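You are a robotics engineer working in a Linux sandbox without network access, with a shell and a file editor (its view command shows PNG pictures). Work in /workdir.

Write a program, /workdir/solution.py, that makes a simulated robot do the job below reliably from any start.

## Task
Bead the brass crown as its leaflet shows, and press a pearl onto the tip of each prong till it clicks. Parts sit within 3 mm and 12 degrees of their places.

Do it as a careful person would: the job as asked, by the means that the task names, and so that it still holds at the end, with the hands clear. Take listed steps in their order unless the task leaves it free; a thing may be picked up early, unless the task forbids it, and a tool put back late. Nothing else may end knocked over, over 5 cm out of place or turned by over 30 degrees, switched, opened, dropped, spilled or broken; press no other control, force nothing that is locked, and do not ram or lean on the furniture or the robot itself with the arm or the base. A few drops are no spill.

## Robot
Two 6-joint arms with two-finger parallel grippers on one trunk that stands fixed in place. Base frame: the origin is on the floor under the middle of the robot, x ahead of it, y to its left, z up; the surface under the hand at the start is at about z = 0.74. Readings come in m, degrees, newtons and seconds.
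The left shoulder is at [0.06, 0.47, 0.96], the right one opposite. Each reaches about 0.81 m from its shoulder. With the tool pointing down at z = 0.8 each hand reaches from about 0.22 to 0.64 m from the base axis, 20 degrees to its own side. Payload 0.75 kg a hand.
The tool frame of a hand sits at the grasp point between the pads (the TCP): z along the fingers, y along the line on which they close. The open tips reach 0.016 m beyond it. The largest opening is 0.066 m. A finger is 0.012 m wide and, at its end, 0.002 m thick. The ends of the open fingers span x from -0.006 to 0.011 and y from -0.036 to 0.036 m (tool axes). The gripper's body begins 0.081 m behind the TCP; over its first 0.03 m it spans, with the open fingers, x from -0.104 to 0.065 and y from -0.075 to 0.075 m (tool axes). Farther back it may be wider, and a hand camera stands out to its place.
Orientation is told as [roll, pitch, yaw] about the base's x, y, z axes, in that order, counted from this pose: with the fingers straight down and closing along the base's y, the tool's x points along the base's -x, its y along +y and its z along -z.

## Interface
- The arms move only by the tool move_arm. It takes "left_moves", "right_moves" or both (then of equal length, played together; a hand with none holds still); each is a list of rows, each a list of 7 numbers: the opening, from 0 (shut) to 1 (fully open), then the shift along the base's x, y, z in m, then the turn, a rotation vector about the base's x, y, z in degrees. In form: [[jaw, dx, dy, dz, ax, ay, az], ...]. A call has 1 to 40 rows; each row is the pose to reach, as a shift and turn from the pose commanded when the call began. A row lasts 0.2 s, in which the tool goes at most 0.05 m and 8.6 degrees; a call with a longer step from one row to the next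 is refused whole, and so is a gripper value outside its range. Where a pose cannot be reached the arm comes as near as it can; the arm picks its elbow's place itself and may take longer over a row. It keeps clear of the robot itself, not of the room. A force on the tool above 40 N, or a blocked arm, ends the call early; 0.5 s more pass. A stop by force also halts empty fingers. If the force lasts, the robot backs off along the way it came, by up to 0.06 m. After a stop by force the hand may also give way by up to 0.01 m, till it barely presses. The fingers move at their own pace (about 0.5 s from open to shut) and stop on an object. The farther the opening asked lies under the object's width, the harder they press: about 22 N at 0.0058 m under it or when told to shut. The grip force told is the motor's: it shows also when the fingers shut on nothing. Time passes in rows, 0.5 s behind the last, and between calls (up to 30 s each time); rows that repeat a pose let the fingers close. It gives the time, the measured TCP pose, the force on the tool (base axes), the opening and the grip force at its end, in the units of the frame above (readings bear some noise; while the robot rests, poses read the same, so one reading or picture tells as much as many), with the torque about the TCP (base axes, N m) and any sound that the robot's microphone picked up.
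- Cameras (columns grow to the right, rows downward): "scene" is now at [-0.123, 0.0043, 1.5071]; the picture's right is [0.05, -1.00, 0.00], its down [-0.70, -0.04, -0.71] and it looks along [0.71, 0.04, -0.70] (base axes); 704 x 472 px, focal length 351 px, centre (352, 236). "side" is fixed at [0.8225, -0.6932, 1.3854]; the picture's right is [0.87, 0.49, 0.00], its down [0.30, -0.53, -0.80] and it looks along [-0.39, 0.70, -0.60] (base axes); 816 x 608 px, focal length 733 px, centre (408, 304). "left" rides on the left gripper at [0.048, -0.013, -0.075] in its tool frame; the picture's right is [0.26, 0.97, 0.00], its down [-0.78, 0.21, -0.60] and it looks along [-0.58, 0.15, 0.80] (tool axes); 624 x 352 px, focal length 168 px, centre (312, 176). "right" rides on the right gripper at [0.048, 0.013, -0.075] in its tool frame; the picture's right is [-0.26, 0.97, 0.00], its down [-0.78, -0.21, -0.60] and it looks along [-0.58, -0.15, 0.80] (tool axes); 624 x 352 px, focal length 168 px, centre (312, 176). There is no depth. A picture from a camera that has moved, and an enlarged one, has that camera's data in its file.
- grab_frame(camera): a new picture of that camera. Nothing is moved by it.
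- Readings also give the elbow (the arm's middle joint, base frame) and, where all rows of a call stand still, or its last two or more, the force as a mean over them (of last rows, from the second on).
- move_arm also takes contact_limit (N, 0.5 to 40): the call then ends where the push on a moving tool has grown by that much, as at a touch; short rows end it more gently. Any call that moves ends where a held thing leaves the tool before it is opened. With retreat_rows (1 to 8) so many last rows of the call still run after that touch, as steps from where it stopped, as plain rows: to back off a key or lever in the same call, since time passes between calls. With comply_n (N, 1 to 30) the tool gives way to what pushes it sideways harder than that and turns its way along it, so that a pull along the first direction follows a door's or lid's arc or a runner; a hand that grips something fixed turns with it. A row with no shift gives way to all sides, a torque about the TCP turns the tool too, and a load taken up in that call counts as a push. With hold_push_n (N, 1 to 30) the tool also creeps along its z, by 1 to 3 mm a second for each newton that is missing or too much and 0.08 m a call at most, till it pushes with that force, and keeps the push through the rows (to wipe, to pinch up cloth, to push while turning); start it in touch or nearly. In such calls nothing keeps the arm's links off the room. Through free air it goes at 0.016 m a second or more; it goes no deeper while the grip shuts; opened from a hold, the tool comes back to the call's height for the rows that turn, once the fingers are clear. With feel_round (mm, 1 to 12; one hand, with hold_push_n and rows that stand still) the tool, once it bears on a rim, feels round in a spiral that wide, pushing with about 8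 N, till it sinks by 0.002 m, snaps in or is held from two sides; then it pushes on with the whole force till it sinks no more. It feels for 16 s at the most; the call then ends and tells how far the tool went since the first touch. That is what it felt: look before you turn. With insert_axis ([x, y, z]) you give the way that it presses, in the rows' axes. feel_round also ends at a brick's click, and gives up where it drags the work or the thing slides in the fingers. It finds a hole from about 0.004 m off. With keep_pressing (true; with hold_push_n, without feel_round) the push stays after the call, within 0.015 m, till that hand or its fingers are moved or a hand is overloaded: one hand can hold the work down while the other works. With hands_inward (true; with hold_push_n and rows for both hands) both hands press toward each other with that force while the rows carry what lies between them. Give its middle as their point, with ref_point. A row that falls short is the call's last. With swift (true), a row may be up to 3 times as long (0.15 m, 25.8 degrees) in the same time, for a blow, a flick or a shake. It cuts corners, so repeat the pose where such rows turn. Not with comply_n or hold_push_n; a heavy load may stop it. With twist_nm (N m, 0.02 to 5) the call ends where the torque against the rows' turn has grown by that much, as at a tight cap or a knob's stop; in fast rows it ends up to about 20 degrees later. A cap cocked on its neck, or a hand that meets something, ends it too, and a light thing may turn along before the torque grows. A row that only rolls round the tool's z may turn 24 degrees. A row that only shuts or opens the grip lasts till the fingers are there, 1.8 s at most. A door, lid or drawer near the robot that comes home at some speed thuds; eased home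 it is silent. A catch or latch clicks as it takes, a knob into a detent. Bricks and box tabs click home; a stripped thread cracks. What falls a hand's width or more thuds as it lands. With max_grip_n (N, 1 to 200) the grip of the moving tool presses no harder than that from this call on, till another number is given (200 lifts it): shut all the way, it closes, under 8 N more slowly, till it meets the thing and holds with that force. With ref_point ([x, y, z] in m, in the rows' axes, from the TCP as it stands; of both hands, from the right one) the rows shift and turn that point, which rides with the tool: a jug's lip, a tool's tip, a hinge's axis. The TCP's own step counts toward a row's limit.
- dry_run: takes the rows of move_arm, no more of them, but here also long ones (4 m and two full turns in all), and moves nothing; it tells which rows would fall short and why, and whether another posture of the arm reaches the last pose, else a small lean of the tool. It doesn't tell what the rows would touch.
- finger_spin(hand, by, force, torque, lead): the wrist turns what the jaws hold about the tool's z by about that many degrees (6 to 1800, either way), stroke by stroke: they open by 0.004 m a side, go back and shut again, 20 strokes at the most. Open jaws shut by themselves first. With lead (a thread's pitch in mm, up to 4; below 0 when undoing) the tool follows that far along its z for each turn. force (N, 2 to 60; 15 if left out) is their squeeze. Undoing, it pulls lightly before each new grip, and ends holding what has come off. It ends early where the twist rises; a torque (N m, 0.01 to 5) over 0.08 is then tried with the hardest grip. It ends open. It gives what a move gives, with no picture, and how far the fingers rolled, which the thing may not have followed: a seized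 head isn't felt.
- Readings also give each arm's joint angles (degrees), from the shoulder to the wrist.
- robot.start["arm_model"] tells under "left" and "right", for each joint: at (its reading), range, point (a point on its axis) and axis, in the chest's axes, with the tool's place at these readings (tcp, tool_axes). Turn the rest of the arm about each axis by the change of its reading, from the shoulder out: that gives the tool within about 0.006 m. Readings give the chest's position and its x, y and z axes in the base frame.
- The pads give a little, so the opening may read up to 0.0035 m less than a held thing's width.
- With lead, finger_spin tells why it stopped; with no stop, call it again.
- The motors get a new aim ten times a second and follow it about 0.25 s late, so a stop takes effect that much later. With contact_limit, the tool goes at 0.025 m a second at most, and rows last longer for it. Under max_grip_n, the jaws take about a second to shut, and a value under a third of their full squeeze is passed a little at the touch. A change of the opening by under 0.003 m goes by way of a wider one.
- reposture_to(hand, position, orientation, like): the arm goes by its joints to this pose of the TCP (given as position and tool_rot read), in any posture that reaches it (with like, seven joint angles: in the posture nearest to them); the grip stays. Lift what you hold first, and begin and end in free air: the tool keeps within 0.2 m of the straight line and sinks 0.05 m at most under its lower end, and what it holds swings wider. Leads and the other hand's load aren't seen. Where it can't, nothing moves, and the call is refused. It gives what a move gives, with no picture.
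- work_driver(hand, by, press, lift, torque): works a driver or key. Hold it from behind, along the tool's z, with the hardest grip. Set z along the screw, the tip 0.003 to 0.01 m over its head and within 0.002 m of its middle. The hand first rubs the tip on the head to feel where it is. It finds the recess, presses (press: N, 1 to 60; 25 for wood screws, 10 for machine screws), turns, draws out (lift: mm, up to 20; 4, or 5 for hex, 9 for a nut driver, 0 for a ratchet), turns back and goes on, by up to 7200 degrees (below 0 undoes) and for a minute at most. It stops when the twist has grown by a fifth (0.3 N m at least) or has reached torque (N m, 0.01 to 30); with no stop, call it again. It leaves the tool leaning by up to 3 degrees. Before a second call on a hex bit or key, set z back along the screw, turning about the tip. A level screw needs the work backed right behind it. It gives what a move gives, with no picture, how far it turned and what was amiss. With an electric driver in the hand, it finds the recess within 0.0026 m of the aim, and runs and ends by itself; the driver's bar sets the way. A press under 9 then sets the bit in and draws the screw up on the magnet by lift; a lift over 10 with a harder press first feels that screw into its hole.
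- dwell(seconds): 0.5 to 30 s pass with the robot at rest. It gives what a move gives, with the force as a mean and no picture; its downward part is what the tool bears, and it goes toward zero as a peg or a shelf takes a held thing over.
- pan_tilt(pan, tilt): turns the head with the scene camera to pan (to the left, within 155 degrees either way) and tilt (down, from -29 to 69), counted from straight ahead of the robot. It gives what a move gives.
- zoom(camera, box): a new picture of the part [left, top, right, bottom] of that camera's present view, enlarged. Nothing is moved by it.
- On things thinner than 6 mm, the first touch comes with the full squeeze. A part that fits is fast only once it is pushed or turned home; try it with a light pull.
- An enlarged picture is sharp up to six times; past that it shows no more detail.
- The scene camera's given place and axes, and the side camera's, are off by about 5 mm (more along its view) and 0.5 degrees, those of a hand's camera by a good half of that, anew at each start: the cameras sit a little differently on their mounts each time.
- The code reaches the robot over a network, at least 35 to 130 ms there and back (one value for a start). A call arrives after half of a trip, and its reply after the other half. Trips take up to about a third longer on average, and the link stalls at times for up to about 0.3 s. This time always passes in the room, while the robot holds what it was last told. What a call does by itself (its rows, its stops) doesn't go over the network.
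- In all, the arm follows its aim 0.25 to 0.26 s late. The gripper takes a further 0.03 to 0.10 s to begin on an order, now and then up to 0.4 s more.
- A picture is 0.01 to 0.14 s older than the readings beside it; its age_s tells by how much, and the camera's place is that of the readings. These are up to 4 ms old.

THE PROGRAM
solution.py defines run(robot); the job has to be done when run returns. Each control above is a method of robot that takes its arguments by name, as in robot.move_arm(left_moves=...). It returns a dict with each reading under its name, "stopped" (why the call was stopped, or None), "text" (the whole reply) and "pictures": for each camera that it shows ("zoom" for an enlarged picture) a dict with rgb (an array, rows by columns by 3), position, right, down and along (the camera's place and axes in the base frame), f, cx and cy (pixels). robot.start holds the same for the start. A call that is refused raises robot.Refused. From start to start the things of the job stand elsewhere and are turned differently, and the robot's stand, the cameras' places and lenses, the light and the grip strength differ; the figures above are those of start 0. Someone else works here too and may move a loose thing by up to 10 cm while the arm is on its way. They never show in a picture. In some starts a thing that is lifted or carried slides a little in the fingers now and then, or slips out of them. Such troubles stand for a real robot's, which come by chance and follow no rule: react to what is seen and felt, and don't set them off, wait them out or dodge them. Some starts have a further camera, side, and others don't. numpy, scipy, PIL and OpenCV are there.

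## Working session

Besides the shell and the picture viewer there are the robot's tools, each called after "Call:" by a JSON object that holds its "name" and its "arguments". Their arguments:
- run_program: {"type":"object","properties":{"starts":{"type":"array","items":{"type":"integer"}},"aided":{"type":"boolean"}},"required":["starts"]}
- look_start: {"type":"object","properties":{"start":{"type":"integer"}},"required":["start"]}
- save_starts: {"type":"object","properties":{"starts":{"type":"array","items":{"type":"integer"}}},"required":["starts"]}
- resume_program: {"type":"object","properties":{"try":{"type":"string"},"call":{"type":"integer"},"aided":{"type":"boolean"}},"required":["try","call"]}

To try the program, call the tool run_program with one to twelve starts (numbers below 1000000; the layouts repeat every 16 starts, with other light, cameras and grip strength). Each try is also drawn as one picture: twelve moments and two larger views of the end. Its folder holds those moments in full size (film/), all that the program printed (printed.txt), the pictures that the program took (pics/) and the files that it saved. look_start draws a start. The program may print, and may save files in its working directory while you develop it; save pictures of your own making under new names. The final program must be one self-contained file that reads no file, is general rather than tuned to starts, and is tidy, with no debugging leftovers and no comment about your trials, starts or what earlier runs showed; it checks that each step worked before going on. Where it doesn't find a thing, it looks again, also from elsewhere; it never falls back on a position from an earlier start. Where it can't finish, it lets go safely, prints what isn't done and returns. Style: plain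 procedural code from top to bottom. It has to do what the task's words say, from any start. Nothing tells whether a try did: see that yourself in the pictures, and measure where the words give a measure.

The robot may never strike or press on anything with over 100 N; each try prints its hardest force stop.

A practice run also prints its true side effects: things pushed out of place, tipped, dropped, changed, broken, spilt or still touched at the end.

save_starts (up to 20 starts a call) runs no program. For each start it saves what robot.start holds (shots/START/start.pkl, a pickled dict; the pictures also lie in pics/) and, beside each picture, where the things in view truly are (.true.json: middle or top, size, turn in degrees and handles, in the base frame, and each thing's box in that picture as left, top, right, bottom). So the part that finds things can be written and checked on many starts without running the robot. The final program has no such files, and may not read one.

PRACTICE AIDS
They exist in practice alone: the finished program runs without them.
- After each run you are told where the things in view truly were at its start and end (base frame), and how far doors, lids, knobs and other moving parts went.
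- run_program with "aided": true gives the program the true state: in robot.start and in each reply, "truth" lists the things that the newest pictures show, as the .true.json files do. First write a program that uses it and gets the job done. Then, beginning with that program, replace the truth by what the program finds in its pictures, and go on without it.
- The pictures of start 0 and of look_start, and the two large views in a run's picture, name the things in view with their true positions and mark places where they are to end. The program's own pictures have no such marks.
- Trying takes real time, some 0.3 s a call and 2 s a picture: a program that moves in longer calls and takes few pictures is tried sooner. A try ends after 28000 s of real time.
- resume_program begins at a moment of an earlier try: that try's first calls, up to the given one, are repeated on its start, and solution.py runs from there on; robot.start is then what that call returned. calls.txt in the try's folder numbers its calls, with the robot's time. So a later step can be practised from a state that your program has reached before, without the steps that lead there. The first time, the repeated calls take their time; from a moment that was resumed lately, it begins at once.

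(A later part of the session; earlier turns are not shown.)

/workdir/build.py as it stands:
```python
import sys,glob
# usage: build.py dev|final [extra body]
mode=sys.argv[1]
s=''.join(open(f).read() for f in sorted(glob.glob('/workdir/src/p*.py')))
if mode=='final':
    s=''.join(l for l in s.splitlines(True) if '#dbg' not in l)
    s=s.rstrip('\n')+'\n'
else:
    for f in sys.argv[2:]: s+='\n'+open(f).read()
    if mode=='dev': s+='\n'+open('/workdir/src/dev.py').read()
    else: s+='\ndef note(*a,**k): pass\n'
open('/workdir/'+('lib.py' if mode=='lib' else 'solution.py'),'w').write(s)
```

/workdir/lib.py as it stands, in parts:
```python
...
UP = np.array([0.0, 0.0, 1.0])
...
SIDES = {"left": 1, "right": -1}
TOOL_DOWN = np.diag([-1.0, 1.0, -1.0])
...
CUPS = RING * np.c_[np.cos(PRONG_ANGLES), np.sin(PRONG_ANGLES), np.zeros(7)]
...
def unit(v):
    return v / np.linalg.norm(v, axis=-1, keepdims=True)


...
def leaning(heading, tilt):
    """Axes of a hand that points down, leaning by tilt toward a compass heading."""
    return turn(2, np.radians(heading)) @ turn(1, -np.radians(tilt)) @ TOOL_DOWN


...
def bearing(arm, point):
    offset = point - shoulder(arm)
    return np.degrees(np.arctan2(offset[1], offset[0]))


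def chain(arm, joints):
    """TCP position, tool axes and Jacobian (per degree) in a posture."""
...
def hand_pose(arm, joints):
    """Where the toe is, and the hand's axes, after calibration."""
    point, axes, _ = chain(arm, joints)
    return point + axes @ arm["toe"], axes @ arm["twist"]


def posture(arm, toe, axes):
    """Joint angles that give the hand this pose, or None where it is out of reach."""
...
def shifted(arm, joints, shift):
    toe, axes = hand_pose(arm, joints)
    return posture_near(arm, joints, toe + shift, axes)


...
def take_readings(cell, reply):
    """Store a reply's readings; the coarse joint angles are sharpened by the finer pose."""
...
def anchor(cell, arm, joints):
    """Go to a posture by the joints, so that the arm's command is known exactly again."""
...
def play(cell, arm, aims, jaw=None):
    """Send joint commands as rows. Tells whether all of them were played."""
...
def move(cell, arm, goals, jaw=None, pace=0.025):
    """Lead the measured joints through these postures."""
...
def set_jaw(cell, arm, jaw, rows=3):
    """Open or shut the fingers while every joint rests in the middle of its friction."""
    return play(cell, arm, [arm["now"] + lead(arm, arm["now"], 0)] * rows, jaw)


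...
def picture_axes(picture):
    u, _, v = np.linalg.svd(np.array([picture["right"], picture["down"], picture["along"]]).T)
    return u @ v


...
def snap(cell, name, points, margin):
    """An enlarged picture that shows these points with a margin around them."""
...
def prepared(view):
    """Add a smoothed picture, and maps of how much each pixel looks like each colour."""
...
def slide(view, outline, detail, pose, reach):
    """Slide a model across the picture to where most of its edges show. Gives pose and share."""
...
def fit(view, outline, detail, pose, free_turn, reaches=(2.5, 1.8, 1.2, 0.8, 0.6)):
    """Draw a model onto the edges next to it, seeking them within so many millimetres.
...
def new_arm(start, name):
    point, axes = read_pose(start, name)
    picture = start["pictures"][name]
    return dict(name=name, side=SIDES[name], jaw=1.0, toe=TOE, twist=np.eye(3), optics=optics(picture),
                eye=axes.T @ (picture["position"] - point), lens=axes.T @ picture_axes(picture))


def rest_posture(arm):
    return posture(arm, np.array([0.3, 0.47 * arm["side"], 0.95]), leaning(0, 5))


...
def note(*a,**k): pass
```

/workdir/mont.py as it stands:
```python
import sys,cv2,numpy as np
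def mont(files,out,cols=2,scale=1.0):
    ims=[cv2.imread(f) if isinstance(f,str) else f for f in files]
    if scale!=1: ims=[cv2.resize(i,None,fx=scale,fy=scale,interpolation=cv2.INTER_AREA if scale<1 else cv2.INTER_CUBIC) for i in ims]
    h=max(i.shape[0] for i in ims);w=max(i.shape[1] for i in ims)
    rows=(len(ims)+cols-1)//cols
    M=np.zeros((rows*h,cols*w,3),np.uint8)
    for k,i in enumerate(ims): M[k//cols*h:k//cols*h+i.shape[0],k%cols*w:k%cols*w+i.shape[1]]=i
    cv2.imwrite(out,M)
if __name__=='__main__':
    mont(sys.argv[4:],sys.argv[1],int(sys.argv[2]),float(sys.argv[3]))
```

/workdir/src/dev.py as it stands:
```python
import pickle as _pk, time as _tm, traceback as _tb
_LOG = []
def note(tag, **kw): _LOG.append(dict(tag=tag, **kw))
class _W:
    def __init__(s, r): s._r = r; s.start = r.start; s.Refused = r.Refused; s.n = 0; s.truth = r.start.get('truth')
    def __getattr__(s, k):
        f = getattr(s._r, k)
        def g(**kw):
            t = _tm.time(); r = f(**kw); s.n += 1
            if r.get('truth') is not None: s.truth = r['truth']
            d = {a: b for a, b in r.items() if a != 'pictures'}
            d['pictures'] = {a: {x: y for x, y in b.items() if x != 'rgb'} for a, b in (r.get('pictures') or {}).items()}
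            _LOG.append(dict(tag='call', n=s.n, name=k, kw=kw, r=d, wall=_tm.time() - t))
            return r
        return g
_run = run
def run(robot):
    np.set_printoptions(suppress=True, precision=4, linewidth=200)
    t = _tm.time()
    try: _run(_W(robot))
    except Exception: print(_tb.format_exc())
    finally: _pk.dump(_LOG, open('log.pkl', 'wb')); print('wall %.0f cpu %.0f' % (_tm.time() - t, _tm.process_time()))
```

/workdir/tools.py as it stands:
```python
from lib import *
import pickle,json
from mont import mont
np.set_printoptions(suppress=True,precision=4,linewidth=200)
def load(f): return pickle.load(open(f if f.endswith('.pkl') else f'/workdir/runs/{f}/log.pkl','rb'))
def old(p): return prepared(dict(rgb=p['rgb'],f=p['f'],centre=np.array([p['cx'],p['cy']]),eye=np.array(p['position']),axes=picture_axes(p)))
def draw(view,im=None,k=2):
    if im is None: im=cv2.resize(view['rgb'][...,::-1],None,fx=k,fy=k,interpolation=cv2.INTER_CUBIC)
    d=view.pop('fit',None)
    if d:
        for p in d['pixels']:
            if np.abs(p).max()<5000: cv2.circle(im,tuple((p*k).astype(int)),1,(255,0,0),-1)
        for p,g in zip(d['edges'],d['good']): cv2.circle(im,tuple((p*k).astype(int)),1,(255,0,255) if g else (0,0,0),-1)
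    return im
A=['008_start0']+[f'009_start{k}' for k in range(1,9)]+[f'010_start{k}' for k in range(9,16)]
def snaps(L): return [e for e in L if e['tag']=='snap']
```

```bash
cd /workdir; cat > expB.py <<'E'
def run(robot):
    cell=dict(robot=robot,arms={n:new_arm(robot.start,n) for n in SIDES})
    take_readings(cell,robot.start)
    for arm in cell['arms'].values(): anchor(cell,arm,rest_posture(arm))
    arm=cell['arms']['left'];rng=np.random.default_rng(0)
    def rec(tag): note('rec',what=tag,now=arm['now'],aim=arm['aim'],raw=cell['reply']['left_joint angles'],t=cell['reply']['time'])
    def repo(aim):
        point,axes,_=chain(arm,aim);angles=Rotation.from_matrix(axes@TOOL_DOWN).as_euler("xyz",degrees=True)
        take_readings(cell,robot.reposture_to(hand='left',position=point.tolist(),orientation=angles.tolist(),like=np.insert(aim,2,0).tolist()));arm['aim']=aim
    p=np.array([.5,.2,.85]);q=posture(arm,p,leaning(bearing(arm,p),40));anchor(cell,arm,q);rec('anchor')
    for k in range(3): take_readings(cell,robot.dwell(seconds=1));rec('dwell')
    for k in range(5): play(cell,arm,[arm['aim']]*2);rec('zero')
    for k in range(5): play(cell,arm,[arm['aim']+[0,0,0,0,0,.01]]*2);rec('tiny')
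    for k in range(4): repo(arm['aim']);rec('repo same')
    base=arm['aim']
    for k in range(8): repo(base+np.array([0,0,0,1,1,1])*(-1)**k);rec('repo step')
    for k in range(8): play(cell,arm,[base+np.array([0,0,0,1,1,1])*(-1)**k]);rec('1 row')
    for k in range(8): play(cell,arm,[base+np.array([0,0,0,1,1,1])*(-1)**k]*5);rec('hold rows')
    for k in range(8): play(cell,arm,list(np.linspace(arm['aim'],base+np.array([0,0,0,1,1,1])*(-1)**k,8)));rec('ramp')
    for k in range(3): take_readings(cell,robot.dwell(seconds=1));rec('dwell')
    for k in range(8): play(cell,arm,[base+np.array([0,0,0,0,0,5])*(-1)**k]*2);rec('roll only')
E
python3 build.py dev expB.py
```

```text
(no output)
```

Call:
{"name": "run_program", "arguments": {"starts": [0]}}

```text
start 0: the program ran to its end; ended at 82 s after 63 calls; force stops 0; side effects: none; picture: runs/011_start0/film.png
truly, at the start (base frame, m): blue crown bead middle [0.414, 0.231, 0.747], turned -51.0 degrees; green crown bead middle [0.465, 0.237, 0.747], turned 153.0 degrees; red crown bead middle [0.388, 0.153, 0.749], turned 123.0 degrees; green crown bead middle [0.602, 0.353, 0.747], turned 108.0 degrees; red crown bead middle [0.435, -0.115, 0.749], turned -16.0 degrees; yellow crown bead middle [0.458, 0.307, 0.745], turned -120.0 degrees; red crown bead middle [0.579, 0.165, 0.756], turned 46.0 degrees; green crown bead middle [0.661, 0.337, 0.747], turned 171.0 degrees; blue crown bead middle [0.457, 0.076, 0.747], turned 129.0 degrees; pearl middle [0.61, -0.303, 0.753], turned -147.0 degrees; pearl middle [0.528, -0.3, 0.753], turned 169.0 degrees; pearl middle [0.426, -0.294, 0.747], turned 79.0 degrees; pearl middle [0.654, -0.236, 0.753], turned -150.0 degrees; pearl middle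 [0.438, -0.249, 0.747], turned -5.0 degrees; pearl middle [0.427, -0.159, 0.747], turned 171.0 degrees; pearl middle [0.416, -0.381, 0.747], turned 136.0 degrees
truly, at the end (base frame, m): blue crown bead middle [0.414, 0.231, 0.747], turned -51.0 degrees; green crown bead middle [0.465, 0.237, 0.747], turned 153.0 degrees; red crown bead middle [0.388, 0.153, 0.749], turned 123.0 degrees; green crown bead middle [0.602, 0.353, 0.747], turned 108.0 degrees; red crown bead middle [0.435, -0.115, 0.749], turned -16.0 degrees; yellow crown bead middle [0.458, 0.307, 0.745], turned -120.0 degrees; red crown bead middle [0.579, 0.165, 0.756], turned 47.0 degrees; green crown bead middle [0.661, 0.337, 0.747], turned 171.0 degrees; blue crown bead middle [0.457, 0.076, 0.747], turned 129.0 degrees; pearl middle [0.61, -0.303, 0.753], turned -147.0 degrees; pearl middle [0.528, -0.3, 0.753], turned 169.0 degrees; pearl middle [0.426, -0.294, 0.747], turned 79.0 degrees; pearl middle [0.654, -0.236, 0.753], turned -150.0 degrees; pearl middle [0.438, -0.249, 0.747], turned -5.0 degrees; pearl middle [0.427, -0.159, 0.747], turned 171.0 degrees; pearl middle [0.416, -0.381, 0.747], turned 136.0 degrees
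wall 109 cpu 1
```

```bash
cd /workdir; cat > an14.py <<'E'
from tools import *
import sys
f=lambda v:' '.join('%6.2f'%x for x in v)
for e in load(sys.argv[1]):
    if e['tag']=='rec': print('%-9s %5.1f'%(e['what'],e['t']),f(e['now'][3:]),'| off',f(e['now']-e['aim']))
E
python3 an14.py 011_start0
```

```text
anchor      5.8  -0.11   8.40  -0.01 | off  -0.03   0.15   0.74  -0.11   0.61  -0.01
dwell       7.3   0.71   8.11  -0.68 | off  -0.05   0.22   0.68   0.71   0.32  -0.68
dwell       8.9   0.71   8.09  -0.68 | off  -0.05   0.24   0.64   0.71   0.29  -0.68
dwell      10.6   0.71   8.07  -0.68 | off  -0.04   0.26   0.61   0.71   0.28  -0.68
zero       11.6   0.71   8.07  -0.68 | off  -0.05   0.27   0.60   0.71   0.28  -0.68
zero       12.6   0.72   8.09  -0.68 | off  -0.04   0.30   0.54   0.72   0.30  -0.68
zero       13.6   0.71   8.09  -0.68 | off  -0.05   0.31   0.53   0.71   0.29  -0.68
zero       14.7   0.71   8.06  -0.68 | off  -0.04   0.32   0.51   0.71   0.27  -0.68
zero       15.7   0.71   7.98  -0.68 | off  -0.04   0.34   0.53   0.71   0.19  -0.68
tiny       16.7   0.72   7.98  -0.68 | off  -0.04   0.35   0.51   0.72   0.19  -0.69
tiny       17.7   0.72   7.97  -0.68 | off  -0.04   0.36   0.50   0.72   0.18  -0.70
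tiny       18.7   0.72   7.97  -0.68 | off  -0.04   0.36   0.50   0.72   0.18  -0.71
tiny       19.7   0.72   7.97  -0.68 | off  -0.04   0.37   0.48   0.72   0.18  -0.72
tiny       20.8   0.72   8.00  -0.68 | off  -0.04   0.38   0.45   0.72   0.21  -0.73
repo same  21.6   0.72   7.99  -0.68 | off  -0.04   0.39   0.45   0.72   0.20  -0.73
repo same  22.4   0.71   8.00  -0.69 | off  -0.06   0.37   0.47   0.71   0.21  -0.74
repo same  23.2   0.71   8.00  -0.69 | off  -0.06   0.37   0.47   0.71   0.21  -0.74
repo same  24.0   0.72   8.00  -0.69 | off  -0.06   0.37   0.47   0.72   0.21  -0.74
repo step  24.9  -0.39   8.59   2.41 | off  -0.08   0.39   0.47  -1.39  -0.20   1.36
repo step  25.7   0.40   7.29  -2.50 | off  -0.05   0.40   0.46   1.40   0.50  -1.55
repo step  26.6   1.01   8.88   0.81 | off  -0.03   0.43   0.43   0.01   0.09  -0.24
repo step  27.4  -2.29   7.18   0.51 | off  -0.04   0.43   0.41  -1.29   0.39   1.46
repo step  28.3   0.41   8.79   1.01 | off  -0.05   0.41   0.46  -0.59   0.00  -0.04
repo step  29.2  -0.59   7.28  -1.29 | off  -0.02   0.44   0.42   0.41   0.48  -0.34
repo step  30.0  -1.49   8.80   3.31 | off  -0.02   0.45   0.43  -2.49   0.01   2.26
repo step  30.9  -0.10   7.19  -2.30 | off  -0.04   0.45   0.43   0.90   0.40  -1.35
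1 row      31.7   0.50   8.68   0.90 | off  -0.01   0.45   0.43  -0.50  -0.11  -0.15
1 row      32.5  -0.30   7.37  -1.60 | off  -0.03   0.46   0.42   0.70   0.58  -0.65
1 row      33.3   1.90   8.60  -0.10 | off  -0.03   0.44   0.42   0.90  -0.20  -1.15
1 row      34.3  -2.30   7.27   1.00 | off  -0.04   0.46   0.42  -1.30   0.48   1.95
1 row      35.1   0.42   8.38   1.22 | off  -0.03   0.48   0.41  -0.58  -0.41   0.17
1 row      36.0  -0.19   7.06  -1.69 | off  -0.03   0.49   0.41   0.81   0.27  -0.74
1 row      36.8   1.93   8.69  -0.27 | off  -0.02   0.48   0.45   0.93  -0.10  -1.32
1 row      37.6  -0.97   6.97  -0.67 | off  -0.03   0.48   0.41   0.03   0.18   0.28
hold rows  39.2  -0.60   8.49   2.50 | off  -0.04   0.49   0.45  -1.60  -0.30   1.45
hold rows  40.9  -2.11   7.28   0.19 | off  -0.01   0.53   0.41  -1.11   0.48   1.14
hold rows  42.5   2.91   8.67  -0.89 | off  -0.03   0.55   0.39   1.91  -0.13  -1.94
hold rows  44.1  -1.40   7.39  -0.50 | off  -0.02   0.56   0.34  -0.40   0.60   0.45
hold rows  45.7   2.09   8.80  -0.11 | off  -0.02   0.55   0.35   1.09   0.01  -1.16
hold rows  47.3   0.50   7.00  -2.60 | off  -0.01   0.57   0.36   1.50   0.20  -1.65
hold rows  48.9   1.42   8.79   0.72 | off  -0.03   0.56   0.35   0.42   0.00  -0.33
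hold rows  50.6  -1.39   7.59  -0.59 | off  -0.02   0.56   0.33  -0.39   0.80   0.36
ramp       52.8   1.32   8.78   0.72 | off  -0.03   0.60   0.32   0.32  -0.01  -0.33
ramp       55.0   0.70   7.10  -2.70 | off  -0.01   0.57   0.37   1.70   0.30  -1.75
ramp       57.4   1.71   8.50   0.11 | off  -0.03   0.62   0.37   0.71  -0.29  -0.94
ramp       59.6  -0.28   7.11  -1.68 | off  -0.04   0.62   0.36   0.72   0.31  -0.73
ramp       62.1   1.61   8.51   0.51 | off  -0.05   0.62   0.38   0.61  -0.28  -0.54
ramp       64.3  -1.00   7.10  -0.90 | off  -0.03   0.65   0.37   0.00   0.31   0.05
ramp       66.5   0.80   8.30   1.29 | off  -0.04   0.66   0.36  -0.20  -0.49   0.24
ramp       68.7  -0.40   6.92  -1.50 | off  -0.04   0.65   0.39   0.60   0.13  -0.55
dwell      70.3  -1.41   6.91  -0.61 | off  -0.04   0.65   0.40  -0.41   0.11   0.34
dwell      71.9  -1.41   6.92  -0.61 | off  -0.04   0.65   0.39  -0.41   0.13   0.34
dwell      73.5  -1.41   6.92  -0.61 | off  -0.04   0.65   0.39  -0.41   0.13   0.34
roll only  74.6  -0.38   7.80   5.22 | off  -0.02   0.65   0.38  -0.38   0.00   0.17
roll only  75.6   0.00   7.99  -5.20 | off  -0.02   0.65   0.36   0.00   0.20  -0.25
roll only  76.6  -0.50   8.00   5.10 | off  -0.01   0.65   0.37  -0.50   0.21   0.05
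roll only  77.6  -0.19   8.01  -4.89 | off  -0.02   0.65   0.37  -0.19   0.22   0.06
roll only  78.9   0.31   8.37   4.60 | off  -0.02   0.68   0.31   0.31   0.58  -0.45
roll only  80.1  -0.79   7.98  -4.19 | off  -0.03   0.67   0.32  -0.79   0.19   0.76
roll only  81.1   0.52   7.89   4.23 | off  -0.02   0.65   0.34   0.52   0.10  -0.82
roll only  82.1   1.11   7.89  -6.08 | off  -0.02   0.65   0.35   1.11   0.10  -1.13
```

```bash
cd /workdir; cat > expB.py <<'E'
def run(robot):
    cell=dict(robot=robot,arms={n:new_arm(robot.start,n) for n in SIDES})
    take_readings(cell,robot.start)
    for arm in cell['arms'].values(): anchor(cell,arm,rest_posture(arm))
    arm=cell['arms']['left'];rng=np.random.default_rng(0)
    set_jaw(cell,arm,.5)
    for what,p,look in(('bead',np.array([.465,.237,.775]),np.array([.465,.237,.747])),('crown',np.array([.525,.0,.825]),np.array([.525,.0,.79]))):
        q=posture(arm,p,leaning(bearing(arm,p),50 if what=='bead' else 40))
        up=lambda q:shifted(arm,q,UP*(.88-hand_pose(arm,q)[0][2]))
        move(cell,arm,[up(arm['now']),up(q),q])
        for k in range(12):
            move(cell,arm,[q+np.array([0,0,0,.5,.4,0])*rng.choice([-1,1],6)])
            a=arm['now'];snap(cell,'left',look,.022 if what=='bead' else .035)
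            take_readings(cell,robot.dwell(seconds=.5));b=arm['now']
            take_readings(cell,robot.dwell(seconds=.5));note('rec',what=what,a=a,b=b,c=arm['now'],aim=arm['aim'])
E
python3 build.py dev expB.py
cat > an14.py <<'E'
from tools import *
import sys
L=load(sys.argv[1]);R={}
for i,e in enumerate(L):
    if e['tag']=='rec':
        s=L[i-3];pic=L[i-4]['r']['pictures']['zoom'];v=prepared(s['view']);arm=s['arm']
        if e['what']=='bead':
            p,_=slide(v,part_outline,'green',(np.eye(3),np.array([.465,.237,.74])),.02);p,g,n=fit(v,part_outline,'green',p,2);X=p[1]+UP*.0075
        else:
            p=R['pose'] if 'pose' in R else slide(v,crown_outline,None,(np.eye(3),np.array([.57,-.048,.779])),.012)[0]
            p,g,n=fit(v,crown_outline,None,p,5,(4,3,2.5,1.8,1.2,.8,.6));R['pose']=p;X=p[1]+p[0]@(CUPS[1]+UP*.023)
        c=(X-v['eye'])@v['axes']
        if e['what']=='bead': c=R.setdefault('d',np.linalg.norm(c))*unit(c)
        out=[]
        for q in(e['a'],e['b'],e['c'],np.r_[e['a'][:3],e['aim'][3:]]):
            P,T,_=chain(arm,q);out.append(P+T@(arm['eye']+arm['lens']@c))
        out.append(pic['position']+picture_axes(pic)@c);R.setdefault(e['what'],[]).append(out)
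        print(e['what'],g,e['a'][3:].round(2),(e['b']-e['a'])[3:].round(2),(e['c']-e['b'])[3:].round(2),(e['a']-e['aim'])[3:].round(2))
        D=v['axes']
for k in('bead','crown'):
    a=np.array(R[k]);a=(a-a.mean(0))@D*1e3;print(k,'std in camera axes for a,b,c,aim,pic');print(a.std(0).round(2))
E
```

```text
(no output)
```

Call:
{"name": "run_program", "arguments": {"starts": [0]}}

```text
start 0: the program ran to its end; ended at 105 s after 101 calls; force stops 0; side effects: none; picture: runs/012_start0/film.png
truly, at the start (base frame, m): blue crown bead middle [0.414, 0.231, 0.747], turned -51.0 degrees; green crown bead middle [0.465, 0.237, 0.747], turned 153.0 degrees; red crown bead middle [0.388, 0.153, 0.749], turned 123.0 degrees; green crown bead middle [0.602, 0.353, 0.747], turned 108.0 degrees; red crown bead middle [0.435, -0.115, 0.749], turned -16.0 degrees; yellow crown bead middle [0.458, 0.307, 0.745], turned -120.0 degrees; red crown bead middle [0.579, 0.165, 0.756], turned 46.0 degrees; green crown bead middle [0.661, 0.337, 0.747], turned 171.0 degrees; blue crown bead middle [0.457, 0.076, 0.747], turned 129.0 degrees; pearl middle [0.61, -0.303, 0.753], turned -147.0 degrees; pearl middle [0.528, -0.3, 0.753], turned 169.0 degrees; pearl middle [0.426, -0.294, 0.747], turned 79.0 degrees; pearl middle [0.654, -0.236, 0.753], turned -150.0 degrees; pearl middle [0.438, -0.249, 0.747], turned -5.0 degrees; pearl middle [0.427, -0.159, 0.747], turned 171.0 degrees; pearl middle [0.416, -0.381, 0.747], turned 136.0 degrees
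truly, at the end (base frame, m): blue crown bead middle [0.414, 0.231, 0.747], turned -51.0 degrees; green crown bead middle [0.465, 0.237, 0.747], turned 153.0 degrees; red crown bead middle [0.388, 0.153, 0.749], turned 123.0 degrees; green crown bead middle [0.602, 0.353, 0.747], turned 108.0 degrees; red crown bead middle [0.435, -0.115, 0.749], turned -16.0 degrees; yellow crown bead middle [0.458, 0.307, 0.745], turned -120.0 degrees; red crown bead middle [0.579, 0.165, 0.756], turned 47.0 degrees; green crown bead middle [0.661, 0.337, 0.747], turned 171.0 degrees; blue crown bead middle [0.457, 0.076, 0.747], turned 129.0 degrees; pearl middle [0.61, -0.303, 0.753], turned -147.0 degrees; pearl middle [0.528, -0.3, 0.753], turned 169.0 degrees; pearl middle [0.426, -0.294, 0.747], turned 79.0 degrees; pearl middle [0.654, -0.236, 0.753], turned -150.0 degrees; pearl middle [0.438, -0.249, 0.747], turned -5.0 degrees; pearl middle [0.427, -0.159, 0.747], turned 171.0 degrees; pearl middle [0.416, -0.381, 0.747], turned 136.0 degrees
wall 195 cpu 3
```

```bash
cd /workdir; python3 an14.py 012_start0
```

```text
bead 51 [ -0.41 -27.92  -0.  ] [-0.  0.  0.] [-0.  0.  0.] [ 0.39  0.75 -0.25]
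bead 46 [  0.32 -27.5    0.23] [ 0.19  0.08 -0.01] [-0. -0. -0.] [-0.48 -0.03  0.23]
bead 42 [  0.2  -27.52  -0.09] [-0.09 -0.1   0.  ] [-0.  0. -0.] [-0.29  0.35  0.16]
bead 41 [  0.11 -27.42   0.4 ] [-0.    0.02 -0.  ] [-0.   -0.02 -0.  ] [-0.69  0.05  0.15]
bead 47 [ -0.58 -27.7   -0.39] [-0.12 -0.   -0.01] [0.   0.   0.01] [ 0.22  0.17 -0.14]
bead 52 [  0.29 -27.92   0.4 ] [ 0.3 -0.2 -0.2] [-0.   -0.08 -0.  ] [-0.51  0.75  0.15]
bead 36 [ -0.48 -28.3   -0.37] [-0.  0.  0.] [-0.  0.  0.] [ 0.32  0.37 -0.12]
bead 45 [ -0.18 -27.52   0.51] [-0.    0.02 -0.  ] [-0. -0. -0.] [-0.98 -0.05  0.26]
bead 40 [ -0.49 -28.4   -0.08] [ 0.   -0.02  0.  ] [0.   0.02 0.  ] [0.31 0.27 0.17]
bead 41 [  0.4 -27.4   0.6] [ 0.48  0.1  -0.31] [-0.  0. -0.] [-0.4   0.07  0.35]
bead 42 [ -0.39 -27.3    0.  ] [0. 0. 0.] [ 0.   -0.02  0.  ] [0.4  0.57 0.25]
bead 44 [  0.51 -28.12  -0.1 ] [ 0.   -0.08  0.01] [-0.   -0.02 -0.  ] [-0.29  0.55 -0.1 ]
crown 306 [ 0.5  23.69 -0.2 ] [ 0.01 -0.03 -0.  ] [ 0.01 -0.    0.02] [-0.3   0.18  0.05]
crown 294 [ 0.42 23.9   0.4 ] [0.   0.09 0.  ] [-0.    0.02 -0.  ] [-0.09 -0.01  0.15]
crown 326 [-1.18 24.98  0.11] [-0.01 -0.01  0.  ] [-0.   -0.01 -0.  ] [-0.38  0.27  0.36]
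crown 303 [-0.08 24.58 -0.58] [0.   0.01 0.  ] [0. 0. 0.] [ 0.12  0.26 -0.33]
crown 283 [ 0.61 24.16 -0.1 ] [ 0.09 -0.06  0.  ] [-0.01 -0.01 -0.  ] [-0.19  0.65 -0.35]
crown 301 [ 0.11 23.71  0.21] [ 0. -0.  0.] [-0.08 -0.01  0.02] [-0.09  0.2  -0.04]
crown 297 [-0.89 24.6   0.01] [ 0.   -0.01  0.  ] [-0.   -0.02 -0.  ] [-0.09 -0.12  0.26]
crown 303 [ 0.11 24.6  -0.49] [0.   0.01 0.  ] [ 0.   -0.01  0.  ] [ 0.31 -0.11 -0.49]
crown 309 [-0.57 24.9  -0.28] [-0.    0.01 -0.  ] [ 0. -0.  0.] [ 0.23  0.19 -0.53]
crown 308 [-0.59 24.81  0.61] [ 0. -0.  0.] [ 0.   -0.03  0.  ] [-0.39  0.5   0.36]
crown 300 [ 0.31 24.09  0.31] [ 0.31 -0.29 -0.3 ] [ 0.   -0.02 -0.  ] [-0.49  0.58  0.56]
crown 291 [-0.2  25.1   0.59] [-0.01 -0.02  0.  ] [0.   0.02 0.  ] [-0.4   0.38  0.59]
bead std in camera axes for a,b,c,aim,pic
[[0.09 0.28 0.62]
 [0.4  0.26 0.84]
 [0.45 0.46 0.95]
 [0.76 0.78 0.97]
 [0.24 0.11 0.68]]
crown std in camera axes for a,b,c,aim,pic
[[0.14 0.12 0.13]
 [0.26 0.31 0.14]
 [0.23 0.56 0.23]
 [0.59 0.61 0.57]
 [0.12 0.15 0.14]]
```

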